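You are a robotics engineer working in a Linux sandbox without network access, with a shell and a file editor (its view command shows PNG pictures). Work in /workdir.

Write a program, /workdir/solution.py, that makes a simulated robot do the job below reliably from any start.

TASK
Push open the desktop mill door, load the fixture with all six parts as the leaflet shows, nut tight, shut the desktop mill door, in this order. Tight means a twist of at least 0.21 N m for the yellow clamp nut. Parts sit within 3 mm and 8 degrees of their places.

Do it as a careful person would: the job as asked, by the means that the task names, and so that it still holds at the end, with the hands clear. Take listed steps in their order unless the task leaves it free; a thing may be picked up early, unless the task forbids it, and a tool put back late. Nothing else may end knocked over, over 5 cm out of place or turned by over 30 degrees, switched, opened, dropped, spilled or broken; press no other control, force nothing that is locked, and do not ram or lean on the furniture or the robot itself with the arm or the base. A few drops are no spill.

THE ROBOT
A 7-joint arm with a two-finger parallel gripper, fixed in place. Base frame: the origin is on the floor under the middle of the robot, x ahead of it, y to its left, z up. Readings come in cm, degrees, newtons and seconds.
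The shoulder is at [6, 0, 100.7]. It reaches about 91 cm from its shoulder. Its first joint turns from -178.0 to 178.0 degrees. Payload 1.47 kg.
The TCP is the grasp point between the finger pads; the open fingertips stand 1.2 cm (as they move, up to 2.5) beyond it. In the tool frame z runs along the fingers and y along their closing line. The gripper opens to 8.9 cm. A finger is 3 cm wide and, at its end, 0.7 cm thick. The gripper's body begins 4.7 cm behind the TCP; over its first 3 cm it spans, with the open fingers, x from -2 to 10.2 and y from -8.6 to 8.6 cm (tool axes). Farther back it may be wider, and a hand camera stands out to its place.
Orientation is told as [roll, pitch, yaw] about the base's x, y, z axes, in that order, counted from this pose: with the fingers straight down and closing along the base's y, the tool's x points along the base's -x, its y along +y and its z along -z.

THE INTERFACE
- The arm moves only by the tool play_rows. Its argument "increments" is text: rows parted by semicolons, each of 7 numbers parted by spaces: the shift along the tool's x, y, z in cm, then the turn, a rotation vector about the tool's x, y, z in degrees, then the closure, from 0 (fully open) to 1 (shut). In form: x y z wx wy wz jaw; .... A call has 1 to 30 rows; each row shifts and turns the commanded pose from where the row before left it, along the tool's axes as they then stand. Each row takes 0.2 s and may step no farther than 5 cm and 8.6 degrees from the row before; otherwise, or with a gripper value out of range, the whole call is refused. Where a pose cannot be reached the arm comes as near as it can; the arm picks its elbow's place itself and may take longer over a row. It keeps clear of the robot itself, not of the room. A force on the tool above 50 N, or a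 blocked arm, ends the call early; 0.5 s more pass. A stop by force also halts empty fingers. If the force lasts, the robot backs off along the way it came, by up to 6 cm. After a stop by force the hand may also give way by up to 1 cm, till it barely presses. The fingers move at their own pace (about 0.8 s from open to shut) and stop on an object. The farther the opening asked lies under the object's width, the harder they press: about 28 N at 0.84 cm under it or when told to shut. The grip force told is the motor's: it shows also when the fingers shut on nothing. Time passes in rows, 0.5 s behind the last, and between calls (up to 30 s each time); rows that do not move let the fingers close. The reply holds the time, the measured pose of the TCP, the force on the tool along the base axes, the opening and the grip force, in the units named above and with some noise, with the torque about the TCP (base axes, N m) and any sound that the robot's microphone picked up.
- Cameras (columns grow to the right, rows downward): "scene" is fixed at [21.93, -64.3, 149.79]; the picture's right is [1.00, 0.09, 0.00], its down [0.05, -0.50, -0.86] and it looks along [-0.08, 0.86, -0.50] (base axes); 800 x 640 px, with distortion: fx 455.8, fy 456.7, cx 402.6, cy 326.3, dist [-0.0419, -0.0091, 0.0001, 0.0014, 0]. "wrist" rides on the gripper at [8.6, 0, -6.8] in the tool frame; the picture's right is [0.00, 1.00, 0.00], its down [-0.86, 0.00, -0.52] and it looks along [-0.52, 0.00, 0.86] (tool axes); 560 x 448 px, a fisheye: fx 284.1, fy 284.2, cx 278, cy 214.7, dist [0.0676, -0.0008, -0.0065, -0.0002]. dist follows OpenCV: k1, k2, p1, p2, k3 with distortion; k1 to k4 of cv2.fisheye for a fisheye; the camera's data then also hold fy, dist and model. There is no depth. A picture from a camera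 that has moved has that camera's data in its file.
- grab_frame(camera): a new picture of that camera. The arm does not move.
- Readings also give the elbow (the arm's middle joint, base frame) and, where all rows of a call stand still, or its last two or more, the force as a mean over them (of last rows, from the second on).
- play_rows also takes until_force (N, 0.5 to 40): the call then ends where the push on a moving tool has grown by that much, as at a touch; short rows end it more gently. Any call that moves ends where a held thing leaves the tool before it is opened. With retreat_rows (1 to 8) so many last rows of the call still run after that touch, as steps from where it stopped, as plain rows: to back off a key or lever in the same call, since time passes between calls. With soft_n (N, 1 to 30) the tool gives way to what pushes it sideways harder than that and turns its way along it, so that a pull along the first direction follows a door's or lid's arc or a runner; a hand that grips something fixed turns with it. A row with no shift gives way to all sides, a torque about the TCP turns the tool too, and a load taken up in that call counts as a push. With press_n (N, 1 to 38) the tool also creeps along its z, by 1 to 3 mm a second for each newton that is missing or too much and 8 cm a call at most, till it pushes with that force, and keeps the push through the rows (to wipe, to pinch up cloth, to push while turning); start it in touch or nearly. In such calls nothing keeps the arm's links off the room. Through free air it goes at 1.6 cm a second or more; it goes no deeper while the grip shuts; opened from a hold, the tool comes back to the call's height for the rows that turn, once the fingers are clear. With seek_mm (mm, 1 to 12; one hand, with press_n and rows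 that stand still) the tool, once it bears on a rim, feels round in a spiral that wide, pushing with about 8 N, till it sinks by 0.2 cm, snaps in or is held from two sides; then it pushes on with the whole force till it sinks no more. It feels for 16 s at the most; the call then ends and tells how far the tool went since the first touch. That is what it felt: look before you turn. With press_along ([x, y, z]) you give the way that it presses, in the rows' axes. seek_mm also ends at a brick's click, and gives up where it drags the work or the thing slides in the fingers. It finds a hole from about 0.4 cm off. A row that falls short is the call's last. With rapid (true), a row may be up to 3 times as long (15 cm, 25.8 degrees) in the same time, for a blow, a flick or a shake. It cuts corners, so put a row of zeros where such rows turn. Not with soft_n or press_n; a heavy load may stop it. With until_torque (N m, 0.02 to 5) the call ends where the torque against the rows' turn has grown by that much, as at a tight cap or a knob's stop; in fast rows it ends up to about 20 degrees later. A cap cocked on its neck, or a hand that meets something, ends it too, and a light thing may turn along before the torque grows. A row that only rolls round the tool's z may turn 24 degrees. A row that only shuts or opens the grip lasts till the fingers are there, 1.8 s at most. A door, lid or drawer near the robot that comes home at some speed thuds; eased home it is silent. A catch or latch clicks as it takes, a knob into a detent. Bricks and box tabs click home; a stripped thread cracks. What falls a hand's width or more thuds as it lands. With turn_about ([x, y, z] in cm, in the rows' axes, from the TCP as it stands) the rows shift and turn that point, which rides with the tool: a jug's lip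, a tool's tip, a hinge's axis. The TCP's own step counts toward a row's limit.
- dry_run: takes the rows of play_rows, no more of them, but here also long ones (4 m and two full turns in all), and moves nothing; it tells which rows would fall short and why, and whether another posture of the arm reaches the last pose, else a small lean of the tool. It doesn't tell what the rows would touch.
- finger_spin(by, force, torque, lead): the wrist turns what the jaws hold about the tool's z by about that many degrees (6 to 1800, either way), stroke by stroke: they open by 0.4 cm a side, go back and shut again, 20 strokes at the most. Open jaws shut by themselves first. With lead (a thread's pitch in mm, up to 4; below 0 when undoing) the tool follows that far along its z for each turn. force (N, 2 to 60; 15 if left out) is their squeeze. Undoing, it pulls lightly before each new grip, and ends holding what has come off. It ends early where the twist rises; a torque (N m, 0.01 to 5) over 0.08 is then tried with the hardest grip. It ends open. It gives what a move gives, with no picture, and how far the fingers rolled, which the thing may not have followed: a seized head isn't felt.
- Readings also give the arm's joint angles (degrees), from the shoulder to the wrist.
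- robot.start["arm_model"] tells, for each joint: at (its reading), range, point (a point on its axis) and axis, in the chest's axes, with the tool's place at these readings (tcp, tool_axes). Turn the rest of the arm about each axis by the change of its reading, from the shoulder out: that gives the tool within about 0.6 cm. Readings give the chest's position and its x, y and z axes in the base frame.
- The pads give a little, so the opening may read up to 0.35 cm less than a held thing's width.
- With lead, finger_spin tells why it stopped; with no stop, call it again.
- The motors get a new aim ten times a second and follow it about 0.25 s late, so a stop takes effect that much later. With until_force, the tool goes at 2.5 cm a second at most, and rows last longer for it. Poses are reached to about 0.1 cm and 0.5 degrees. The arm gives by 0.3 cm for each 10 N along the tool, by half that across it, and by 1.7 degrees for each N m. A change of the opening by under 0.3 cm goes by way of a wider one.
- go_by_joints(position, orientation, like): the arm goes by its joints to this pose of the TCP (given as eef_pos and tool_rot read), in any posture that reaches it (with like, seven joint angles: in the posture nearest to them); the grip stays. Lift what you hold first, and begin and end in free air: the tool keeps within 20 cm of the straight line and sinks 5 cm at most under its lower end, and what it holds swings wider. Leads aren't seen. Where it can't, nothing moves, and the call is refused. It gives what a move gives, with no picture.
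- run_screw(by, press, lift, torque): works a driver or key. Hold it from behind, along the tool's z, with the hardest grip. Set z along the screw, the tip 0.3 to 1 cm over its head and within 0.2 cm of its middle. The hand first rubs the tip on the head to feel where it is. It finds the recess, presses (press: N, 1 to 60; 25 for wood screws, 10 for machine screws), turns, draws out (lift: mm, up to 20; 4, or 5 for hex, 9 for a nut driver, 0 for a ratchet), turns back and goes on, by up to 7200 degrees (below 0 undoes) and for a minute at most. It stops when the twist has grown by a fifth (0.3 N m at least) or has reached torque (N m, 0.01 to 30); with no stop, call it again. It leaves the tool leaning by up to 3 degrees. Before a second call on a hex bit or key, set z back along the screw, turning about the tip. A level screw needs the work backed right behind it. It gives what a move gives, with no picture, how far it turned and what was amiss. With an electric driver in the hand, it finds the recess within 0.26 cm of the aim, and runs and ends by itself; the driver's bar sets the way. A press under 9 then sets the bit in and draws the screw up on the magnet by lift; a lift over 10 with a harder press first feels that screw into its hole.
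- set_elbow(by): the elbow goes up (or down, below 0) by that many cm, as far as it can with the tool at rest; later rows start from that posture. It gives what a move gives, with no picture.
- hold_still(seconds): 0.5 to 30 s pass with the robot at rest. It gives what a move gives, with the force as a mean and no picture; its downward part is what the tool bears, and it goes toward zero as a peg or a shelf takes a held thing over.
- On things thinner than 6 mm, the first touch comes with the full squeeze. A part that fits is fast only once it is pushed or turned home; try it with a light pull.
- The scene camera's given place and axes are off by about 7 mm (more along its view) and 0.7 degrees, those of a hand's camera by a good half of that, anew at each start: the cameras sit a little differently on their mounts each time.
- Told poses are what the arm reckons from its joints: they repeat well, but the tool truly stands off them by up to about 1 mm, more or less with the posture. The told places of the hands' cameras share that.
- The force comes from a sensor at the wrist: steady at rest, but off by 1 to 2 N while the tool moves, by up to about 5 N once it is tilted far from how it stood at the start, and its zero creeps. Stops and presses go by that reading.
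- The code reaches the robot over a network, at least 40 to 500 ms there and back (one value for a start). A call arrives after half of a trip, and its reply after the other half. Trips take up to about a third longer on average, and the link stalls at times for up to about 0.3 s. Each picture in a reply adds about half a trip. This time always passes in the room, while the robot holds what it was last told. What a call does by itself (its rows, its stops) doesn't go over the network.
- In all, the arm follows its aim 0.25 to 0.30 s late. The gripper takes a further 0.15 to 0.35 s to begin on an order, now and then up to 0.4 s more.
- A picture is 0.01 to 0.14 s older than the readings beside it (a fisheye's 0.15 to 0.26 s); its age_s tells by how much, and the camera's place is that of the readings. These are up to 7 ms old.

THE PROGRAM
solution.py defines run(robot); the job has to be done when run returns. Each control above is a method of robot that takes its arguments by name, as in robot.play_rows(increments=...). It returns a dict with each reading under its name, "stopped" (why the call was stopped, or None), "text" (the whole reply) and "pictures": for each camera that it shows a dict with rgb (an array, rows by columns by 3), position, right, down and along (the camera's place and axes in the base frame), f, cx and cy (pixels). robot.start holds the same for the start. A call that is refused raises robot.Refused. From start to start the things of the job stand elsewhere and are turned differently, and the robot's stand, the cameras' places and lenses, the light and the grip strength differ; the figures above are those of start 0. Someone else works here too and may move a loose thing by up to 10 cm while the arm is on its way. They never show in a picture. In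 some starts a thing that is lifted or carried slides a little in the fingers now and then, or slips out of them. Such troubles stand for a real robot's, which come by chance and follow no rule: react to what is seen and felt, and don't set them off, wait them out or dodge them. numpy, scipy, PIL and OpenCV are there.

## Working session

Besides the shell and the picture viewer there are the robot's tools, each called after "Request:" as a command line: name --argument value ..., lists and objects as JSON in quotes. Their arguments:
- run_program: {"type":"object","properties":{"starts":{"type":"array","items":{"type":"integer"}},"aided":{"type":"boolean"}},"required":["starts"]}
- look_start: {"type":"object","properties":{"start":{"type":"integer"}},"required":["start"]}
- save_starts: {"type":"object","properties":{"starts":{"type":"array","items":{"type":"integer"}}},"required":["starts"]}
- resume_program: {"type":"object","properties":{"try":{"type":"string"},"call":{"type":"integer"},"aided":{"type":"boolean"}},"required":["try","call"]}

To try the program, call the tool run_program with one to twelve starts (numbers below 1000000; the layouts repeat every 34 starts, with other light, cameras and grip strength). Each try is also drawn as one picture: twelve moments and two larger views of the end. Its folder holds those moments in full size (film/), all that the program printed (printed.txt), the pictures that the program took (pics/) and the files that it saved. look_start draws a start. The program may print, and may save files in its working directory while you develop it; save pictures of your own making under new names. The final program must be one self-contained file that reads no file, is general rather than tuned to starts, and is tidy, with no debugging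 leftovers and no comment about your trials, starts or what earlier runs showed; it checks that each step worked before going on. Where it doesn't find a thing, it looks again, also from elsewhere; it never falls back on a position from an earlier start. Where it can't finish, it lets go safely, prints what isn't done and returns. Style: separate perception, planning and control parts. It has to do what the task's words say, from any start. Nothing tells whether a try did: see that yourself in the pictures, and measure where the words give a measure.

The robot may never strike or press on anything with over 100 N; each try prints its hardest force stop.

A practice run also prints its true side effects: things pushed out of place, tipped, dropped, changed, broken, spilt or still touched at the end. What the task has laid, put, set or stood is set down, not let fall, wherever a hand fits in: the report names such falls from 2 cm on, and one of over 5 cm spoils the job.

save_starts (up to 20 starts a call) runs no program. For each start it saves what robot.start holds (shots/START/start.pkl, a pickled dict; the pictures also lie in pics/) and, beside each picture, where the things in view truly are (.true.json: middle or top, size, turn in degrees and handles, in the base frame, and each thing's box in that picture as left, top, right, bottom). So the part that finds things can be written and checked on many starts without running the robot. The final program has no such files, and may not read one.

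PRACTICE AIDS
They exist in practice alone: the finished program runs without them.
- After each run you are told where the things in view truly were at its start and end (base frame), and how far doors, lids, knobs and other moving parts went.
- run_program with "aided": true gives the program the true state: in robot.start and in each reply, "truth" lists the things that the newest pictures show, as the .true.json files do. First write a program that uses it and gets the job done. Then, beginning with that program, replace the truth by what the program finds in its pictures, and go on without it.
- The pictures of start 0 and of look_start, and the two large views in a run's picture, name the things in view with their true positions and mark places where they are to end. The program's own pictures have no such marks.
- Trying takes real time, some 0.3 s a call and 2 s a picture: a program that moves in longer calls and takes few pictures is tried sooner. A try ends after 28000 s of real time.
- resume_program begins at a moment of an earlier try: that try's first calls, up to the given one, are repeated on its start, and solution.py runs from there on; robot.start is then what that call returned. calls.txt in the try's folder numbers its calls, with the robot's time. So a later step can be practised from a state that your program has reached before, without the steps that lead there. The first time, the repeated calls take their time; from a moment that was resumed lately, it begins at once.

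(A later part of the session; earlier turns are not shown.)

Request:
run_program --starts '[0,1,8,20]' --aided true

```text
start 0: the program ran to its end; ended at 713 s after 275 calls; force stops 0; side effects: none; picture: runs/012_start0/film.png
truly, at the start (base frame, cm): desktop mill door middle [38.2, 49.5, 91.0], slid to 0.0 (shut 0.0, open 31.0); red stop pin middle [41.2, 28.4, 75.6], turned 164.0 degrees; red stop pin middle [34.9, 27.9, 75.6], turned -117.0 degrees; brass blank middle [50.9, 26.6, 74.9], turned 99.0 degrees; brass blank middle [39.5, 21.6, 74.9], turned 86.0 degrees; blue clamp bar middle [50.7, 15.2, 74.6], turned 87.0 degrees; yellow clamp nut middle [29.8, 10.9, 74.9], turned 10.0 degrees; stop pin holder middle [28.0, 22.5, 74.8], turned -90.0 degrees
truly, at the end (base frame, cm): desktop mill door middle [38.2, 49.5, 91.0], slid to -0.0 (shut 0.0, open 31.0); brass blank middle [41.2, 45.7, 80.4], turned 90.0 degrees; brass blank middle [41.2, 54.4, 80.4], turned 90.0 degrees; stop pin holder middle [28.0, 22.5, 74.8], turned -90.0 degrees
truly, parts that move: desktop mill door slides from 0 (shut) to 310 (open) mm: 0 at the start, 0 to 310 on the way, -0 at the end
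p pin q0.98 n2 [-0.   -0.   -0.06] [-0.2 -0.  -0. ] | est-true [0.01 0.01 0.6 ] red stop pin tilt 0
   > fit_seated brass blank q0.88 n2 [-0.01  0.07 -0.08] [ 0.  -1.2 -0.1] | est-true [ 0.01 -0.09 -0.  ] brass blank tilt 0
   > fit_seated brass blank q0.81 n2 [-0.05  0.06 -0.03] [ 0.5 -0.5  0.1] | est-true [ 0.01  0.01 -0.  ] brass blank tilt 0
   > fit_seated clamp bar q0.99 n2 [-0.03  0.04  0.06] [0.3 0.7 0.1] | est-true [ 0.01  0.01 -0.  ] blue clamp bar tilt 0
   > fit_seated clamp nut q0.92 n2 [-0.    0.03  0.04] [ 0.  -0.1 -0. ] | est-true [0.01 0.01 0.3 ] yellow clamp nut tilt 0
   > find_parts 
262 t677 shut_door/slide_door/travel/open [ 3.49 -1.33 17.28] F [0.5, 0.9, 0.5] Tz -0.01 o 4.6 j [36, 34, 21, 81, -12, 67, -91]  
263 t681 shut_door/slide_door/travel [-15.17  18.12  28.74] F [1.1, 0.6, 0.4] Tz 0.03 o 4.6 j [61, 48, 29, 43, -19, 81, -100]  
264 t682 shut_door/slide_door/travel/keep_elbow_up [-15.16  18.12  28.74] F [1.3, 0.3, 0.7] Tz 0.04 o 4.6 j [61, 48, 29, 43, -19, 81, -100]  
265 t684 shut_door/slide_door/travel [-15.11  18.12  23.73] F [1.3, 0.7, 0.4] Tz 0.05 o 4.6 j [57, 45, 29, 58, -19, 70, -99]  
266 t685 shut_door/slide_door/travel/keep_elbow_up [-15.11  18.12  23.74] F [1.1, 0.6, 0.6] Tz 0.04 o 4.6 j [63, 43, 17, 58, -9, 68, -103]  
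267 t688 shut_door/slide_door/descend/move [-15.03  18.18  18.59] F [1.3, 0.4, 0.8] Tz 0.04 o 4.6 j [62, 44, 17, 65, -9, 61, -103]  
268 t702 shut_door/slide_door/move [-15.16 -12.91  18.81] F [0.0, 3.7, 1.2] Tz 0.05 o 4.64 j [45, -14, 14, 141, 14, 43, -131]  
269 t705 shut_door/slide_door/move [-15.12 -14.4   18.8 ] F [1.0, 3.9, 1.0] Tz 0.04 o 4.64 j [45, -16, 13, 143, 15, 43, -132]  STOP stopped in row 15: the force on the tool changed by as much as was asked; the commanded pose now lies on the r
270 t706 shut_door/slide_door/shift/move [-15.21 -13.34  18.8 ] F [1.0, 0.7, 0.7] Tz 0.03 o 4.6 j [45, -14, 14, 142, 14, 43, -131]  
271 t709 shut_door/slide_door/rise/shift/move [-15.16 -13.28  23.73] F [1.5, 0.5, 0.8] Tz 0.05 o 4.6 j [44, -18, 13, 136, 13, 52, -130]  
272 t710 shut_door/slide_door/look_at/travel [-15.99 -11.46  27.18] F [0.0, 0.9, 0.4] Tz 0.0 o 4.6 j [44, -9, 18, 119, 3, 70, -119]  
273 t712 shut_door/slide_door/look_at/travel/open [-16.   -11.45  27.2 ] F [0.4, 0.9, 0.5] Tz 0.0 o 8.88 j [44, -9, 18, 119, 3, 70, -119]  
275 PIC shut_door/slide_door/look_at/look/picture
   > measure_door 0.0
Done: the fixture is loaded, the nut is tight and the door is shut.
END calls 275 real 463s cpu 12s

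start 1: the program ran to its end; ended at 658 s after 218 calls; force stops 0; side effects: none; picture: runs/012_start1/film.png
truly, at the start (base frame, cm): desktop mill door middle [43.2, 54.5, 91.0], slid to 0.0 (shut 0.0, open 31.0); red stop pin middle [42.8, 13.0, 75.6], turned 169.0 degrees; red stop pin middle [44.9, 16.9, 75.6], turned 72.0 degrees; brass blank middle [39.7, 22.5, 74.9], turned -86.0 degrees; brass blank middle [52.3, 13.6, 74.9], turned -71.0 degrees; blue clamp bar middle [54.2, 26.0, 74.6], turned -40.0 degrees; yellow clamp nut middle [31.1, 37.6, 74.9], turned 113.0 degrees; stop pin holder middle [33.0, 27.5, 74.8], turned -90.0 degrees
truly, at the end (base frame, cm): desktop mill door middle [43.2, 54.5, 91.0], slid to -0.0 (shut 0.0, open 31.0); red stop pin middle [50.8, 50.7, 80.3], turned 171.0 degrees; red stop pin middle [50.8, 59.3, 80.3], turned -21.0 degrees; brass blank middle [46.2, 59.3, 80.4], turned -90.0 degrees; brass blank middle [46.2, 50.8, 80.4], turned 90.0 degrees; blue clamp bar middle [46.2, 55.0, 81.9], turned -90.0 degrees; yellow clamp nut middle [46.2, 55.0, 83.4], turned 52.0 degrees; stop pin holder middle [33.0, 27.5, 74.8], turned -90.0 degrees
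truly, parts that move: desktop mill door slides from 0 (shut) to 310 (open) mm: 0 at the start, 0 to 310 on the way, -0 at the end
 fit_seated clamp bar q1.00 n2 [ 0.05 -0.01 -0.01] [0.8 0.1 0.2] | est-true [ 0.02 -0.04 -0.  ] blue clamp bar tilt 0
   > fit_seated clamp nut q0.94 n2 [ 0.02 -0.01 -0.01] [ 0.1 -0.1 -0. ] | est-true [ 0.02 -0.04  0.3 ] yellow clamp nut tilt 0
   > find_parts 
202 t605 shut_door/slide_door/travel/open [ 2.28 -1.02 18.33] F [0.1, -0.1, 0.3] Tz -0.02 o 4.6 j [40, 52, 25, 49, -20, 82, -75]  
203 t607 shut_door/slide_door/travel [-9.05 -2.1  15.03] F [0.1, 0.3, 0.4] Tz -0.02 o 4.6 j [38, 35, 29, 86, -18, 64, -64]  
204 t609 shut_door/slide_door/travel/keep_elbow_up [-9.04 -2.01 14.97] F [0.1, 0.0, 0.3] Tz -0.02 o 4.6 j [48, 33, 15, 86, -9, 62, -70]  
205 t611 shut_door/slide_door/travel [-9.01 -2.02 15.02] F [0.0, 0.1, 0.7] Tz -0.02 o 4.6 j [53, 32, 8, 86, -5, 62, -28]  
206 t614 shut_door/slide_door/travel [-12.16   8.54  19.62] F [0.2, 0.4, 0.5] Tz -0.01 o 4.6 j [62, 38, 4, 72, 3, 59, 21]  
207 t619 shut_door/slide_door/travel [-15.16  18.    23.78] F [0.5, 0.6, 0.1] Tz 0.01 o 4.6 j [69, 49, 0, 51, 11, 57, 64]  
208 t623 shut_door/slide_door/descend/move [-15.07  18.    18.67] F [0.2, 0.7, 0.3] Tz 0.01 o 4.6 j [69, 50, 0, 58, 11, 50, 64]  
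209 t637 shut_door/slide_door/move [-15.18 -12.99  18.78] F [1.5, 3.3, 1.3] Tz 0.0 o 4.64 j [58, -5, -2, 136, 26, 31, 36]  
210 t641 shut_door/slide_door/move [-15.15 -14.61  18.82] F [0.4, 3.5, 1.5] Tz 0.0 o 4.64 j [57, -7, -2, 138, 26, 32, 34]  STOP stopped in row 15: the force on the tool changed by as much as was asked; the commanded pose now lies on the r
211 t642 shut_door/slide_door/shift/move [-15.2  -13.46  18.73] F [0.4, 0.4, 0.2] Tz 0.01 o 4.6 j [57, -5, -2, 136, 26, 32, 35]  
212 t645 shut_door/slide_door/rise/shift/move [-15.15 -13.54  23.8 ] F [0.0, 0.5, 0.2] Tz 0.0 o 4.6 j [56, -10, -1, 133, 22, 40, 40]  
213 t647 shut_door/slide_door/look_at/travel [-15.3  -13.38  24.05] F [0.4, 0.3, 0.2] Tz 0.01 o 4.6 j [56, -9, -1, 131, 19, 41, 31]  
214 t648 shut_door/slide_door/look_at/travel [-15.48 -13.25  24.55] F [0.6, 0.4, 0.3] Tz 0.03 o 4.6 j [57, -9, -2, 129, 16, 44, 16]  
215 t654 shut_door/slide_door/look_at/travel [-17.26 -11.56  28.27] F [0.0, 0.3, 0.5] Tz -0.01 o 4.6 j [61, 2, 2, 105, 0, 73, -118]  
216 t656 shut_door/slide_door/look_at/travel/open [-17.27 -11.56  28.26] F [0.3, -0.1, 0.4] Tz -0.01 o 8.88 j [61, 2, 2, 105, 0, 73, -118]  
218 PIC shut_door/slide_door/look_at/look/picture
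   > measure_door 0.0
Done: the fixture is loaded, the nut is tight and the door is shut.
END calls 218 real 405s cpu 10s

start 8: the program ran to its end; ended at 647 s after 231 calls; force stops 0; side effects: none; picture: runs/012_start8/film.png
truly, at the start (base frame, cm): desktop mill door middle [53.2, 44.5, 91.0], slid to 0.0 (shut 0.0, open 31.0); red stop pin middle [46.3, -1.6, 75.6], turned 58.0 degrees; red stop pin middle [48.9, 14.3, 75.6], turned -133.0 degrees; brass blank middle [57.9, 9.4, 74.9], turned 25.0 degrees; brass blank middle [38.9, 37.3, 74.9], turned 34.0 degrees; blue clamp bar middle [53.0, 22.9, 74.6], turned 27.0 degrees; yellow clamp nut middle [40.0, 1.5, 74.9], turned -37.0 degrees
truly, at the end (base frame, cm): desktop mill door middle [53.2, 44.5, 91.0], slid to -0.0 (shut 0.0, open 31.0); red stop pin middle [60.8, 40.7, 80.3], turned 89.0 degrees; red stop pin middle [60.8, 49.3, 80.3], turned 142.0 degrees; brass blank middle [56.2, 49.3, 80.4], turned -90.0 degrees; brass blank middle [56.2, 40.7, 80.4], turned 90.0 degrees; blue clamp bar middle [56.2, 45.0, 81.9], turned -90.0 degrees; yellow clamp nut middle [56.2, 45.0, 83.4], turned -71.0 degrees; stop pin holder middle [43.0, 17.5, 74.8], turned -90.0 degrees
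truly, parts that move: desktop mill door slides from 0 (shut) to 310 (open) mm: 0 at the start, 0 to 310 on the way, -0 at the end
p pin q1.00 n2 [ 0.03  0.01 -0.08] [-0.1  0.  -0. ] | est-true [0.03 0.02 0.59] red stop pin tilt 0
   > fit_seated brass blank q0.86 n2 [ 0.01  0.01 -0.1 ] [ 0.2 -0.8  0.1] | est-true [ 0.05  0.03 -0.01] brass blank tilt 0
   > fit_seated brass blank q0.86 n2 [-0.   -0.01 -0.08] [ 0.3 -0.3  0.4] | est-true [ 0.03  0.03 -0.01] brass blank tilt 0
   > fit_seated clamp bar q0.99 n2 [ 0.05 -0.04  0.02] [ 0.5  0.5 -0.3] | est-true [ 0.04  0.03 -0.01] blue clamp bar tilt 0
   > fit_seated clamp nut q0.98 n2 [ 0.02 -0.01  0.01] [ 0.1 -0.  -0. ] | est-true [0.04 0.03 0.29] yellow clamp nut tilt 0
   > find_parts 
218 t605 shut_door/slide_door/travel/open [ 2.35 -1.26 18.12] F [-0.9, 0.7, 0.2] Tz 0.0 o 4.55 j [32, 50, 16, 51, -13, 80, -105]  
219 t607 shut_door/slide_door/travel [ 2.27 -1.22 23.02] F [-0.2, 0.4, 0.2] Tz 0.0 o 4.55 j [25, 38, 20, 68, -6, 66, -123]  
220 t609 shut_door/slide_door/travel [-7.19  9.27 23.73] F [-0.4, 0.1, 0.4] Tz 0.0 o 4.55 j [37, 39, 22, 66, -9, 66, -109]  
221 t615 shut_door/slide_door/travel [-15.08  18.17  23.68] F [-0.5, 0.5, 0.2] Tz -0.01 o 4.55 j [50, 49, 21, 49, -13, 72, -100]  
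222 t616 shut_door/slide_door/travel/keep_elbow_up [-15.12  18.16  23.67] F [-0.4, 0.4, 0.0] Tz -0.01 o 4.55 j [50, 49, 21, 50, -13, 72, -99]  
223 t620 shut_door/slide_door/descend/move [-15.1   18.18  18.79] F [-0.4, 0.3, 0.0] Tz 0.0 o 4.55 j [49, 48, 20, 58, -14, 64, -99]  
224 t633 shut_door/slide_door/move [-15.1  -12.9   18.63] F [-0.9, 3.4, 1.8] Tz 0.09 o 4.63 j [17, -3, 22, 130, 12, 43, -134]  
225 t637 shut_door/slide_door/move [-15.23 -14.35  18.77] F [-0.9, 3.2, 1.0] Tz 0.07 o 4.63 j [17, -5, 21, 132, 13, 44, -136]  STOP stopped in row 16: the force on the tool changed by as much as was asked; the commanded pose now lies on the r
226 t639 shut_door/slide_door/shift/move [-15.18 -13.22  18.74] F [-0.3, 0.5, 0.0] Tz -0.01 o 4.55 j [17, -3, 22, 130, 12, 44, -133]  
227 t642 shut_door/slide_door/rise/shift/move [-15.15 -13.26  23.68] F [-0.5, 0.7, 0.0] Tz -0.02 o 4.55 j [17, -7, 22, 125, 12, 52, -132]  
228 t644 shut_door/slide_door/look_at/travel [-17.03 -12.16  28.04] F [-0.9, 0.4, -0.4] Tz 0.0 o 4.55 j [20, -2, 25, 111, 1, 72, -136]  
229 t645 shut_door/slide_door/look_at/travel/open [-17.   -12.11  28.08] F [-0.7, 0.9, 0.1] Tz 0.0 o 8.84 j [20, -2, 25, 110, 1, 72, -136]  
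231 PIC shut_door/slide_door/look_at/look/picture
   > measure_door 0.0
Done: the fixture is loaded, the nut is tight and the door is shut.
END calls 231 real 400s cpu 11s

start 20: the program ran to its end; ended at 405 s after 165 calls; force stops 0; side effects: none; picture: runs/012_start20/film.png
truly, at the start (base frame, cm): desktop mill door middle [34.4, 47.9, 91.0], slid to 0.0 (shut 0.0, open 31.0); red stop pin middle [31.6, 30.8, 75.6], turned 10.0 degrees; red stop pin middle [37.1, 21.5, 75.6], turned 124.0 degrees; brass blank middle [63.4, 5.8, 74.9], turned -90.0 degrees; brass blank middle [58.4, 35.8, 74.9], turned 21.0 degrees; blue clamp bar middle [69.2, 21.9, 74.6], turned 160.0 degrees; yellow clamp nut middle [54.4, 28.0, 74.9], turned 49.0 degrees
truly, at the end (base frame, cm): desktop mill door middle [12.5, 69.9, 91.0], slid to 31.0 (shut 0.0, open 31.0); red stop pin middle [36.4, 56.6, 80.3], turned 16.0 degrees; brass blank middle [33.2, 53.5, 80.4], turned -45.0 degrees; brass blank middle [58.4, 35.8, 74.9], turned 21.0 degrees; blue clamp bar middle [69.2, 21.9, 74.6], turned 160.0 degrees; yellow clamp nut middle [54.4, 28.0, 74.9], turned 49.0 degrees; stop pin holder middle [46.3, 21.6, 74.8], turned -45.0 degrees
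truly, parts that move: desktop mill door slides from 0 (shut) to 310 (open) mm: 0 at the start, 0 to 310 on the way, 310 at the end
3.48  26.93] F [0.2, -0.1, 0.2] Tz 0.0 o 8.84 j [44, 13, -23, 94, 6, 73, 64]  
147 t354 survey/look_at/travel [ -8.45 -32.    27.39] F [0.1, -0.3, -0.2] Tz 0.0 o 8.84 j [50, 8, -27, 100, 4, 72, 142]  
149 PIC survey/look_at/look/picture
150 t363 survey/look_at/travel [ -1.98 -35.93  25.88] F [0.0, 0.1, 0.2] Tz 0.0 o 8.84 j [31, 23, -10, 82, 4, 76, -67]  
151 t366 survey/look_at/travel [  0.51 -37.39  25.41] F [-0.2, 0.3, -0.5] Tz 0.0 o 8.84 j [21, 30, 3, 72, -2, 78, -141]  
153 PIC survey/look_at/look/picture
   > fit_seated stop pin q0.86 n1 [ 0.02  0.01 -0.19] [-0.  0. -0.] | est-true [-0.07 -0.01  0.6 ] red stop pin tilt 0
   > fit_seated stop pin q0.00 n0 [0. 0. 0.] [0. 0. 0.] | est-true [-0.1 -0.   0.6] red stop pin tilt 0
   > fit_seated brass blank q0.91 n1 [ 0.24  0.03 -0.04] [-0.1 -0.1 -0.8] | est-true [-0.13 -0.15 -0.  ] brass blank tilt 0
   > find_parts nut [ -2.7 -28.6   1.2] 0; blank [  5.9 -25.8   0.2] 6; bar [  3.3 -43.4   0.6] 0
Trouble: no brass blank is found that can be grasped
154 t375 survey/look_at/travel [ -6.19 -33.39  26.95] F [0.2, -0.1, -0.3] Tz 0.0 o 8.84 j [44, 13, -22, 94, 5, 73, 64]  
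155 t378 survey/look_at/travel [ -8.58 -32.02  27.46] F [-0.2, -0.2, -0.2] Tz 0.0 o 8.84 j [53, 8, -30, 100, 4, 73, 142]  
157 PIC survey/look_at/look/picture
158 t387 survey/look_at/travel [ -1.92 -36.03  25.96] F [-0.2, -0.4, 0.0] Tz 0.0 o 8.87 j [29, 23, -7, 81, 3, 76, -67]  
159 t390 survey/look_at/travel [  0.53 -37.38  25.43] F [0.0, -0.4, -0.4] Tz 0.0 o 8.87 j [22, 30, 2, 72, -1, 78, -141]  
161 PIC survey/look_at/look/picture
   > fit_seated stop pin q0.91 n1 [ 0.01  0.   -0.23] [-0.  0. -0.] | est-true [-0.07 -0.01  0.6 ] red stop pin tilt 0
   > fit_seated stop pin q0.00 n0 [0. 0. 0.] [0. 0. 0.] | est-true [-0.1 -0.   0.6] red stop pin tilt 0
   > fit_seated brass blank q0.86 n1 [ 0.21 -0.02 -0.05] [-0.1 -0.1 -0.4] | est-true [-0.13 -0.15 -0.  ] brass blank tilt 0
   > find_parts nut [ -2.7 -28.6   1.2] 0; blank [  5.9 -25.7   0.1] 5; bar [  3.3 -43.4   0.6] 0
Trouble: no brass blank is found that can be grasped
162 t400 let_go/look_at/travel [ -6.21 -33.38  26.93] F [0.3, 0.3, -0.1] Tz 0.0 o 8.87 j [45, 13, -23, 95, 6, 73, 64]  
163 t403 let_go/look_at/travel [ -8.48 -32.04  27.35] F [0.3, -0.1, -0.3] Tz 0.01 o 8.84 j [51, 8, -28, 100, 4, 73, 142]  
165 PIC let_go/look_at/look/picture
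Not done: right blank in its place, clamp bar in its place, clamp nut in its place, nut tight, door shut after loading
END calls 165 real 238s cpu 10s
```

```bash
cd /workdir; ls; ls dev dev/src runs; wc -l dev/src/*; cat dev/build.sh; cat dev/wrap.py; cat dev/show.sh; cat dev/replay.py
```

```text
dev
pics
runs
shots
solution.py
start0
dev:
a.png
b.png
build.sh
c.png
cal1.py
cal2.py
crop.py
e1.py
e2.py
e3.py
e4.py
e5.py
e6.py
ed.py
hand.py
lay.py
lib0.py
m0.npy
m6.npy
m_scene0.png
m_scene1.png
m_scene2.png
m_wrist0.png
m_wrist1.png
m_wrist2.png
mont.py
o1.txt
o2.txt
replay.py
show.sh
sol.py
src
survey.py
t1.py
t2.py
t3.py
t4.py
t5.py
t6.py
t7.py
vis.py
wrap.py

dev/src:
1_model.py
2_perception.py
3_planning.py
4_control.py
5_job.py

runs:
002_start1
004_start0
005_start0
006_start0
007_start0
008_start0
009_start0
010_start6
011_start3
012_start0
012_start1
012_start20
012_start8
  302 dev/src/1_model.py
  435 dev/src/2_perception.py
  373 dev/src/3_planning.py
  110 dev/src/4_control.py
  375 dev/src/5_job.py
 1595 total
#!/bin/bash
cd /workdir; cat dev/src/[1-5]_*.py > dev/sol.py; cp dev/sol.py solution.py
if [ -n "$1" ]; then cat dev/wrap.py >> solution.py; fi
if [ -n "$2" ]; then cat $2 >> solution.py; fi


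# ---------------- development wrapper
import pickle as _pk, sys as _sys, time as _time, traceback as _tb
np.set_printoptions(precision=2, suppress=True, linewidth=200)
_run = run
_JOB = []
_init = Job.__init__
def _i(self, robot): _JOB.append(self); _init(self, robot)
Job.__init__ = _i
def _loc(p):
    j = _JOB[-1] if _JOB else None
    return j.scene.local(p) if j and hasattr(j, 'scene') and j.scene.mill is not None else np.array(p)
class _R:
    def __init__(s, r): s.r = r; s.start = r.start; s.Refused = r.Refused; s.log = [('start', {}, dict(r.start))]; s.n = 0; s.truth = None
    def __getattr__(s, name):
        def call(**k):
            d = getattr(s.r, name)(**k); s.n += 1; s.log.append((name, k, dict(d)))
            f = _sys._getframe(1); names = []
            while f and f.f_code.co_name != 'run': names.append(f.f_code.co_name); f = f.f_back
            tag = '/'.join(n for n in names[::-1] if n not in ('play', 'follow', 'load_part', 'w'))
            if name == 'grab_frame':
                s.truth = d.get('truth'); print(s.n, 'PIC', tag)
            elif name != 'hold_still':
                extra = {a: d[a] for a in ('the tool went since the first touch', 'fingers rolled', 'strokes') if a in d}
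                print(s.n, f"t{d['time_s']:.0f}", tag, _loc(d['eef_pos']), 'F', d['force'], 'Tz', d['wrist_torque'][2], 'o', d['opening'], 'j', np.round(d['joint angles']).astype(int).tolist(), extra or '', ('STOP ' + d['stopped'][:110]) if d['stopped'] else '')
            return d
        return call
_RR = []
def _true(pose):
    T = _RR[-1].truth if _RR else None
    if not T: return ''
    t = min(T, key=lambda t: length(pose[:3, 3] - t['centre']))
    return f"| est-true {pose[:3, 3] - t['centre']} {t['name']} tilt {t.get('tilt')}"
def _spy(name, show):
    f = globals()[name]
    def w(*a, **k):
        r = f(*a, **k); print('   >', name, show(r, *a)); return r
    globals()[name] = w
def _d(a, b): return f"{a[:3, 3] - b[:3, 3]} {turn_vector(a[:3, :3] @ b[:3, :3].T).round(1)}"
_spy('fit_fingers', lambda r, *a: f"q{r.quality:.2f} {_d(r.pose, np.eye(4))}")
_spy('search_mill', lambda r, *a: f"q{r.quality:.2f} {_d(r.pose, np.eye(4))}")
_spy('fit_mill', lambda r, *a: f"q{r.quality:.2f} {_d(r.pose, np.eye(4))}")
_spy('fit_fixture', lambda r, v, m: f"q{r.quality:.2f} {_d(r.pose, np.eye(4))} d {_d(r.pose, m)}")
_spy('search_leaflet', lambda r, v, sc: None if r is None else f"{sc.local(r[:3, 3])} {heading(r[:3, 0]) - sc.yaw:.0f}")
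_spy('measure_door', lambda r, *a: r and round(r, 2))
_spy('find_parts', lambda r, *a: '; '.join(f"{p.kind.name.split()[-1]} {_loc(p.position).round(1)} {p.kind.lean(p.pose):.0f}" for p in r))
_spy('track_part', lambda r, v, p, *a: f"{p.kind.name} q{r.quality:.2f} {_d(r.pose, p.pose)} {_true(r.pose)}")
_spy('fit_held', lambda r, v, k, g: f"q{r.quality:.2f} grip {g[:3, 3]} d {_d(r.pose, g)} {_true(v.tool @ r.pose)}")
_spy('fit_seated', lambda r, v, k, p, *a: f"{k.name} q{r.quality:.2f} n{r.views} {_d(r.pose, p)} {_true(p)}")
def run(robot):
    r = _R(robot); _RR.append(r); t = _time.time(); c = _time.process_time()
    try: _run(r)
    except Exception: _tb.print_exc(file=_sys.stdout)
    finally:
        print(f'END calls {r.n} real {_time.time() - t:.0f}s cpu {_time.process_time() - c:.0f}s')
        if type(robot).__name__ != 'Fake': _pk.dump(r.log, open('log.pkl', 'wb'))
MOST_TROUBLES = 5
#!/bin/bash
# show.sh run [pattern]
sed 's/stopped in row [0-9]*: the force on the tool changed.*/FORCE/; s/ j \[[-0-9, ]*\] / /; s/stopped in row 8: it sank.*/SANK/; s/the tool went since the first touch/went/' /workdir/runs/$1*/printed.txt | grep -E "${2:-.}" | cut -c1-${3:-200}
import sys,pickle;sys.path.insert(0,'/workdir/dev')
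class Done(BaseException):pass
class Fake:
    class Refused(Exception):pass
    def __init__(s,run,upto=10**9):
        s.L=pickle.load(open(f'/workdir/runs/{run}/log.pkl','rb'));s.start=s.L[0][2];s.i=0;s.upto=upto
    def __getattr__(s,name):
        def call(**k):
            s.i+=1
            if s.i>s.upto or s.i>=len(s.L):raise Done()
            if s.L[s.i][0]!=name:print('DIVERGED',s.i,name,s.L[s.i][0]);raise Done()
            return s.L[s.i][2]
        return call
def replay(run,upto,quiet=True):
    import importlib.util,io,contextlib
    sp=importlib.util.spec_from_file_location('old',f'/workdir/runs/{run}/solution.py');m=importlib.util.module_from_spec(sp);sp.loader.exec_module(m);r=Fake(run,upto)
    with contextlib.redirect_stdout(io.StringIO() if quiet else sys.stdout):
        try:m.run(r)
        except Done:pass
    print('replayed to',r.i-1);return m,m._JOB[-1],r.L
```

```bash
cd /workdir; cat dev/src/1_model.py
```

```text
"""Open the desktop mill, load and clamp its fixture as the leaflet shows, and shut the mill.

Lengths are in cm and angles in degrees. Poses are 4 x 4 matrices, in the base frame unless said
otherwise. The file has five parts: model, perception, planning, control and the job itself.
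"""
import itertools
from collections import namedtuple

import cv2
import numpy as np
from scipy import ndimage
from scipy.sparse.csgraph import dijkstra
from scipy.spatial.transform import Rotation

# ======================================================================================
# Model: geometry, and the shapes of the hand, the mill and the parts
# ======================================================================================

UP = np.array([0.0, 0.0, 1.0])
FINGERS_DOWN = np.diag([-1.0, 1.0, -1.0])
Box = namedtuple("Box", "pose half")


class Trouble(Exception):
    """A step did not work; it may be tried again."""


def make_pose(position=(0, 0, 0), rotation=np.eye(3)):
    pose = np.tile(np.eye(4), np.shape(rotation)[:-2] + (1, 1))
    pose[..., :3, :3], pose[..., :3, 3] = rotation, position
    return pose


def turn(vector):
    return Rotation.from_rotvec(vector, degrees=True).as_matrix()


def turn_vector(rotation):
    return Rotation.from_matrix(rotation).as_rotvec(degrees=True)


def flat_pose(x, y, z, yaw=0.0):
    return make_pose((x, y, z), turn(UP * yaw))


def shifted(pose, shift):
    return make_pose(pose[..., :3, 3] + shift, pose[..., :3, :3])


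def inverse(pose):
    return np.linalg.inv(pose)


def apply(pose, points):
    return np.asarray(points, float) @ pose[:3, :3].T + pose[:3, 3]


def length(vectors):
    return np.linalg.norm(vectors, axis=-1)


def unit(vectors):
    return vectors / np.maximum(length(vectors), 1e-12)[..., None]


def heading(vector):
    return np.degrees(np.arctan2(vector[..., 1], vector[..., 0]))


def wrap(angle):
    return (angle + 180.0) % 360.0 - 180.0


def angle_between(a, b):
    return np.degrees(np.arccos(np.clip(a @ b, -1.0, 1.0)))


def pose_gap(a, b):
    """The distance and the angle between two poses."""
    return length(a[:3, 3] - b[:3, 3]), length(turn_vector(a[:3, :3].T @ b[:3, :3]))


def make_box(x0, x1, y0, y1, z0, z1):
    low, high = np.array([x0, y0, z0], float), np.array([x1, y1, z1], float)
    return Box(make_pose((low + high) / 2), np.abs(high - low) / 2)


def placed(pose, boxes):
    return [Box(pose @ box.pose, box.half) for box in boxes]


def corners(box):
    return apply(box.pose, np.array(list(itertools.product((-1, 1), repeat=3))) * box.half)


def ring(radius, z, count=28):
    angles = np.arange(count) * 2 * np.pi / count
    return np.c_[radius * np.cos(angles), radius * np.sin(angles), np.full(count, z)]


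def box_distance(points, box):
    """Distance of points from a box; below zero inside it."""
    out = np.abs((points - box.pose[:3, 3]) @ box.pose[:3, :3]) - box.half
    deepest = np.maximum(np.maximum(out[..., 0], out[..., 1]), out[..., 2])
    np.maximum(out, 0.0, out=out)
    return np.sqrt(np.einsum("...i,...i", out, out)) + np.minimum(deepest, 0.0)


def hidden(eye, points, boxes):
    """Whether any of the boxes lies between the eye and each point."""
    blocked = np.zeros(len(points), bool)
    for box in boxes:
        origin = (eye - box.pose[:3, 3]) @ box.pose[:3, :3]
        rays = (points - eye) @ box.pose[:3, :3] + 1e-12
        a, b = (-box.half - origin) / rays, (box.half - origin) / rays
        enter, leave = np.minimum(a, b).max(1), np.maximum(a, b).min(1)
        blocked |= (enter < leave) & (enter < 0.98) & (leave > 0)
    return blocked


# The hand, in the tool frame.
FULL_OPENING = 8.88
FINGER_HALF_WIDTH = 1.5
FINGER_THICKNESS = 0.735


def fingertip(opening):
    """How far the fingertips stand beyond the TCP; their links swing forward as they close."""
    return np.sqrt(5.5 ** 2 - (3.55 - (FULL_OPENING - opening) / 2) ** 2) - 3.05


def finger_boxes(opening):
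    tip, inner = fingertip(opening), opening / 2
    return [make_box(-FINGER_HALF_WIDTH, FINGER_HALF_WIDTH, side * inner, side * (inner + thick),
                     tip - back, tip - front)
            for side in (1, -1) for thick, front, back in ((FINGER_THICKNESS, 0, 1.7), (1.25, 1.7, 4.0))]


def body_boxes(opening):
    tip, inner = fingertip(opening), opening / 2
    links = [make_box(-wide, wide, side * inner, side * (inner + thick), tip - back, tip - front)
             for side in (1, -1)
             for wide, thick, front, back in ((1.5, 2.4, 4.0, 6.0), (1.2, 5.4 - 0.14 * opening, 5.6, 9.6))]
    camera = Box(make_pose((9.4, 0, -8.6), turn((0, -31, 0))), np.array([1.6, 1.6, 1.3]))
    return links + [camera, make_box(-2.2, 2.2, -5.1, 5.1, -7.7, -4.7),
                    make_box(-3.4, 3.4, -5.0, 5.0, -12.0, -7.7), make_box(-3.8, 3.8, -4.6, 4.6, -18.0, -12.0),
                    make_box(-5.7, -3.2, -1.9, 1.9, -12.8, -8.0)]


# The mill, in its own frame: the origin is on the table under the fixture's stud, x runs into the
# mill and y the way the door opens.
TABLE_HEIGHT = 74.0
TABLE_FRONT = -23.0
PLATE_TOP = 5.9
STUD_TOP = 10.0
DOOR_TRAVEL = 31.0
HANDLE = np.array([-15.1, -12.7, 14.0])
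HANDLE_RADIUS, HANDLE_HALF_LENGTH = 0.6, 5.0
PIN_HOLES = np.array([[4.6, 4.3, PLATE_TOP], [4.6, -4.3, PLATE_TOP]])
PIN_HOLE_RADIUS = 0.43
TABLE = make_box(-150, 150, -150, 150, -10, 0)
MILL_FLOOR = make_box(-11.8, 17.6, -18.2, 16.0, 0, 3.5)
PLATE = make_box(-4.4, 5.9, -7.9, 7.9, 0, PLATE_TOP)
SIDE_WALL = make_box(-11.8, 17.6, -18.3, -16.5, 3.0, 20.6)
MILL_BODY = [
    SIDE_WALL,
    make_box(-13.6, 36.0, -18.4, 49.0, 0, 3.0),  # plinth
    make_box(-11.8, 17.6, 14.0, 49.0, 0, 20.7),  # cabinet that the door slides over
    make_box(17.4, 36.0, -18.3, 49.0, 0, 33.0),  # rear housing
    make_box(12.8, 17.6, -3.0, 3.0, 10.7, 16.7),  # spindle
]
STUD = make_box(-0.4, 0.4, -0.4, 0.4, PLATE_TOP, STUD_TOP)
PEGS = make_box(1.5, 2.1, -1.25, 1.25, PLATE_TOP, 8.2)
DOOR = make_box(-11.8, 17.6, -16.4, 16.6, 3.0, 20.7)
DOOR_HANDLE = make_box(-15.7, -11.8, -13.3, -12.1, 9.0, 19.0)
PIN_HOLDER = make_box(-15.0, -11.4, -31.2, -23.8, 0, 1.6)

# The leaflet's frame is on the table under the middle of its lower edge; the sheet leans back in it.
SHEET = make_pose((0, 0, 0.4), turn((0, -61, 0)))
LEAFLET = placed(SHEET, [make_box(0, 30, -21, 21, -3, 0)])


class Kind:
    """A kind of part: a coloured box or cylinder round the origin, perhaps on a thinner foot."""

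    def __init__(self, name, colour, half, foot=0.0, foot_radius=0.0, finger_lift=0.25):
        self.name, self.colour, self.half = name, colour, np.array(half)
        self.foot, self.foot_radius, self.round = foot, foot_radius, foot > 0
        self.finger_lift = finger_lift  # the fingertips stay this far above the body's underside
        self.boxes = [Box(np.eye(4), self.half)]
        if self.round:
            self.body = np.vstack([ring(half[0], half[2]), ring(half[0], -half[2])])
            self.solid = np.vstack([self.body, ring(foot_radius, -half[2] - foot)])
            self.boxes.append(make_box(*(-foot_radius, foot_radius) * 2, -half[2] - foot, -half[2]))
        else:
            self.body = self.solid = corners(self.boxes[0])

    def depth(self, rotation):
        """How far the part reaches below its origin."""
        return -(self.solid @ rotation[2]).min()

    def rests(self):
        """The rotations in which it can lie on a flat surface, the upright one first."""
        return [turn(v) for v in ((0, 0, 0), (0, 90, 0), (180, 0, 0) if self.round else (90, 0, 0))]

    def symmetries(self):
        """The turns that leave it as it was."""
        turns = np.arange(0, 360, 15)[:, None] * UP if self.round else np.vstack([np.zeros(3), 180 * np.eye(3)])
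        return make_pose(rotation=turn(turns))

    def misturn(self, pose, wanted):
        """Its angle from the wanted pose, its symmetries aside."""
        return min(pose_gap(pose, wanted @ same)[1] for same in self.symmetries()) if not self.round else (
            angle_between(pose[:3, 2], wanted[:3, 2]))

    def lean(self, pose):
        """Its angle from upright; a box is upright either way up."""
        angle = angle_between(pose[:3, 2], UP)
        return angle if self.round else min(angle, 180 - angle)


PIN = Kind("stop pin", "red", (0.7, 0.7, 1.0), foot=1.2, foot_radius=0.4)
BLANK = Kind("brass blank", "yellow", (3.0, 2.2, 0.9), finger_lift=0.7)
BAR = Kind("clamp bar", "blue", (1.4, 4.2, 0.6), finger_lift=0.42)
NUT = Kind("clamp nut", "yellow", (1.62, 1.62, 0.6), foot=0.6, foot_radius=0.9, finger_lift=-0.2)
KINDS = (PIN, BLANK, BAR, NUT)

# The places in the leaflet's order. entry: the height over the place at which a part meets its hole,
# pocket or stud. slack: how far over the place it may be let go, where the fingers fit no deeper.
Seat = namedtuple("Seat", "name kind place entry slack")
SEATS = (
    Seat("left stop pin", PIN, (4.6, 4.3, 6.9), 1.2, 0.5),
    Seat("right stop pin", PIN, (4.6, -4.3, 6.9), 1.2, 0.5),
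    Seat("left blank", BLANK, (0, 4.3, 6.4), 0.4, 0.1),
    Seat("right blank", BLANK, (0, -4.3, 6.4), 0.4, 0.1),
    Seat("clamp bar", BAR, (0, 0, 7.9), 2.7, 0.9),
    Seat("clamp nut", NUT, (0, 0, 10.4), 0.8, 0.0),
)
NUT_HOME = 9.7


class Part:
    def __init__(self, kind, pose):
        self.kind, self.pose = kind, pose

    @property
    def position(self):
        return self.pose[:3, 3]

    def boxes(self):
        return placed(self.pose, self.kind.boxes)


class Scene:
    """What is known of the workplace."""

    def __init__(self):
        self.mill = None
        self.leaflet = None
        self.door = 0.0
        self.loose = []
        self.seated = {}

    @property
    def yaw(self):
        return heading(self.mill[:3, 0])

    def point(self, *place):
        return apply(self.mill, place)

    def local(self, point):
        return apply(inverse(self.mill), point)

    def seat_pose(self, seat):
        return self.mill @ make_pose(seat.place)

    def sits_in(self, seat, pose):
        """Whether a part at this pose is in the seat; the nut may be anywhere along its thread."""
        wanted = self.seat_pose(seat)
        if seat.kind is NUT:
            wanted[2, 3] = np.clip(pose[2, 3], TABLE_HEIGHT + NUT_HOME, wanted[2, 3])
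        return pose_gap(pose, wanted)[0] < 0.3 and seat.kind.misturn(pose, wanted) < 6

    def supports(self):
        """The boxes that a loose part may lie on."""
        blanks = [part.boxes()[0] for part in self.seated.values() if not part.kind.round]
        return placed(self.mill, [TABLE, MILL_FLOOR, PLATE, PIN_HOLDER]) + blanks

    def walls(self):
        """The boxes that are big enough to hide a part."""
        door = placed(self.mill @ make_pose((0, self.door, 0)), [DOOR])
        leaflet = [] if self.leaflet is None else placed(self.leaflet, LEAFLET)
        return placed(self.mill, MILL_BODY) + door + leaflet

    def obstacles(self, without=None, handle=True):
        boxes = self.walls() + placed(self.mill, [TABLE, MILL_FLOOR, PLATE, PIN_HOLDER, STUD, PEGS])
        if handle:
            boxes += placed(self.mill @ make_pose((0, self.door, 0)), [DOOR_HANDLE])
        parts = self.loose + list(self.seated.values())
        return boxes + [box for part in parts if part is not without for box in part.boxes()]
```

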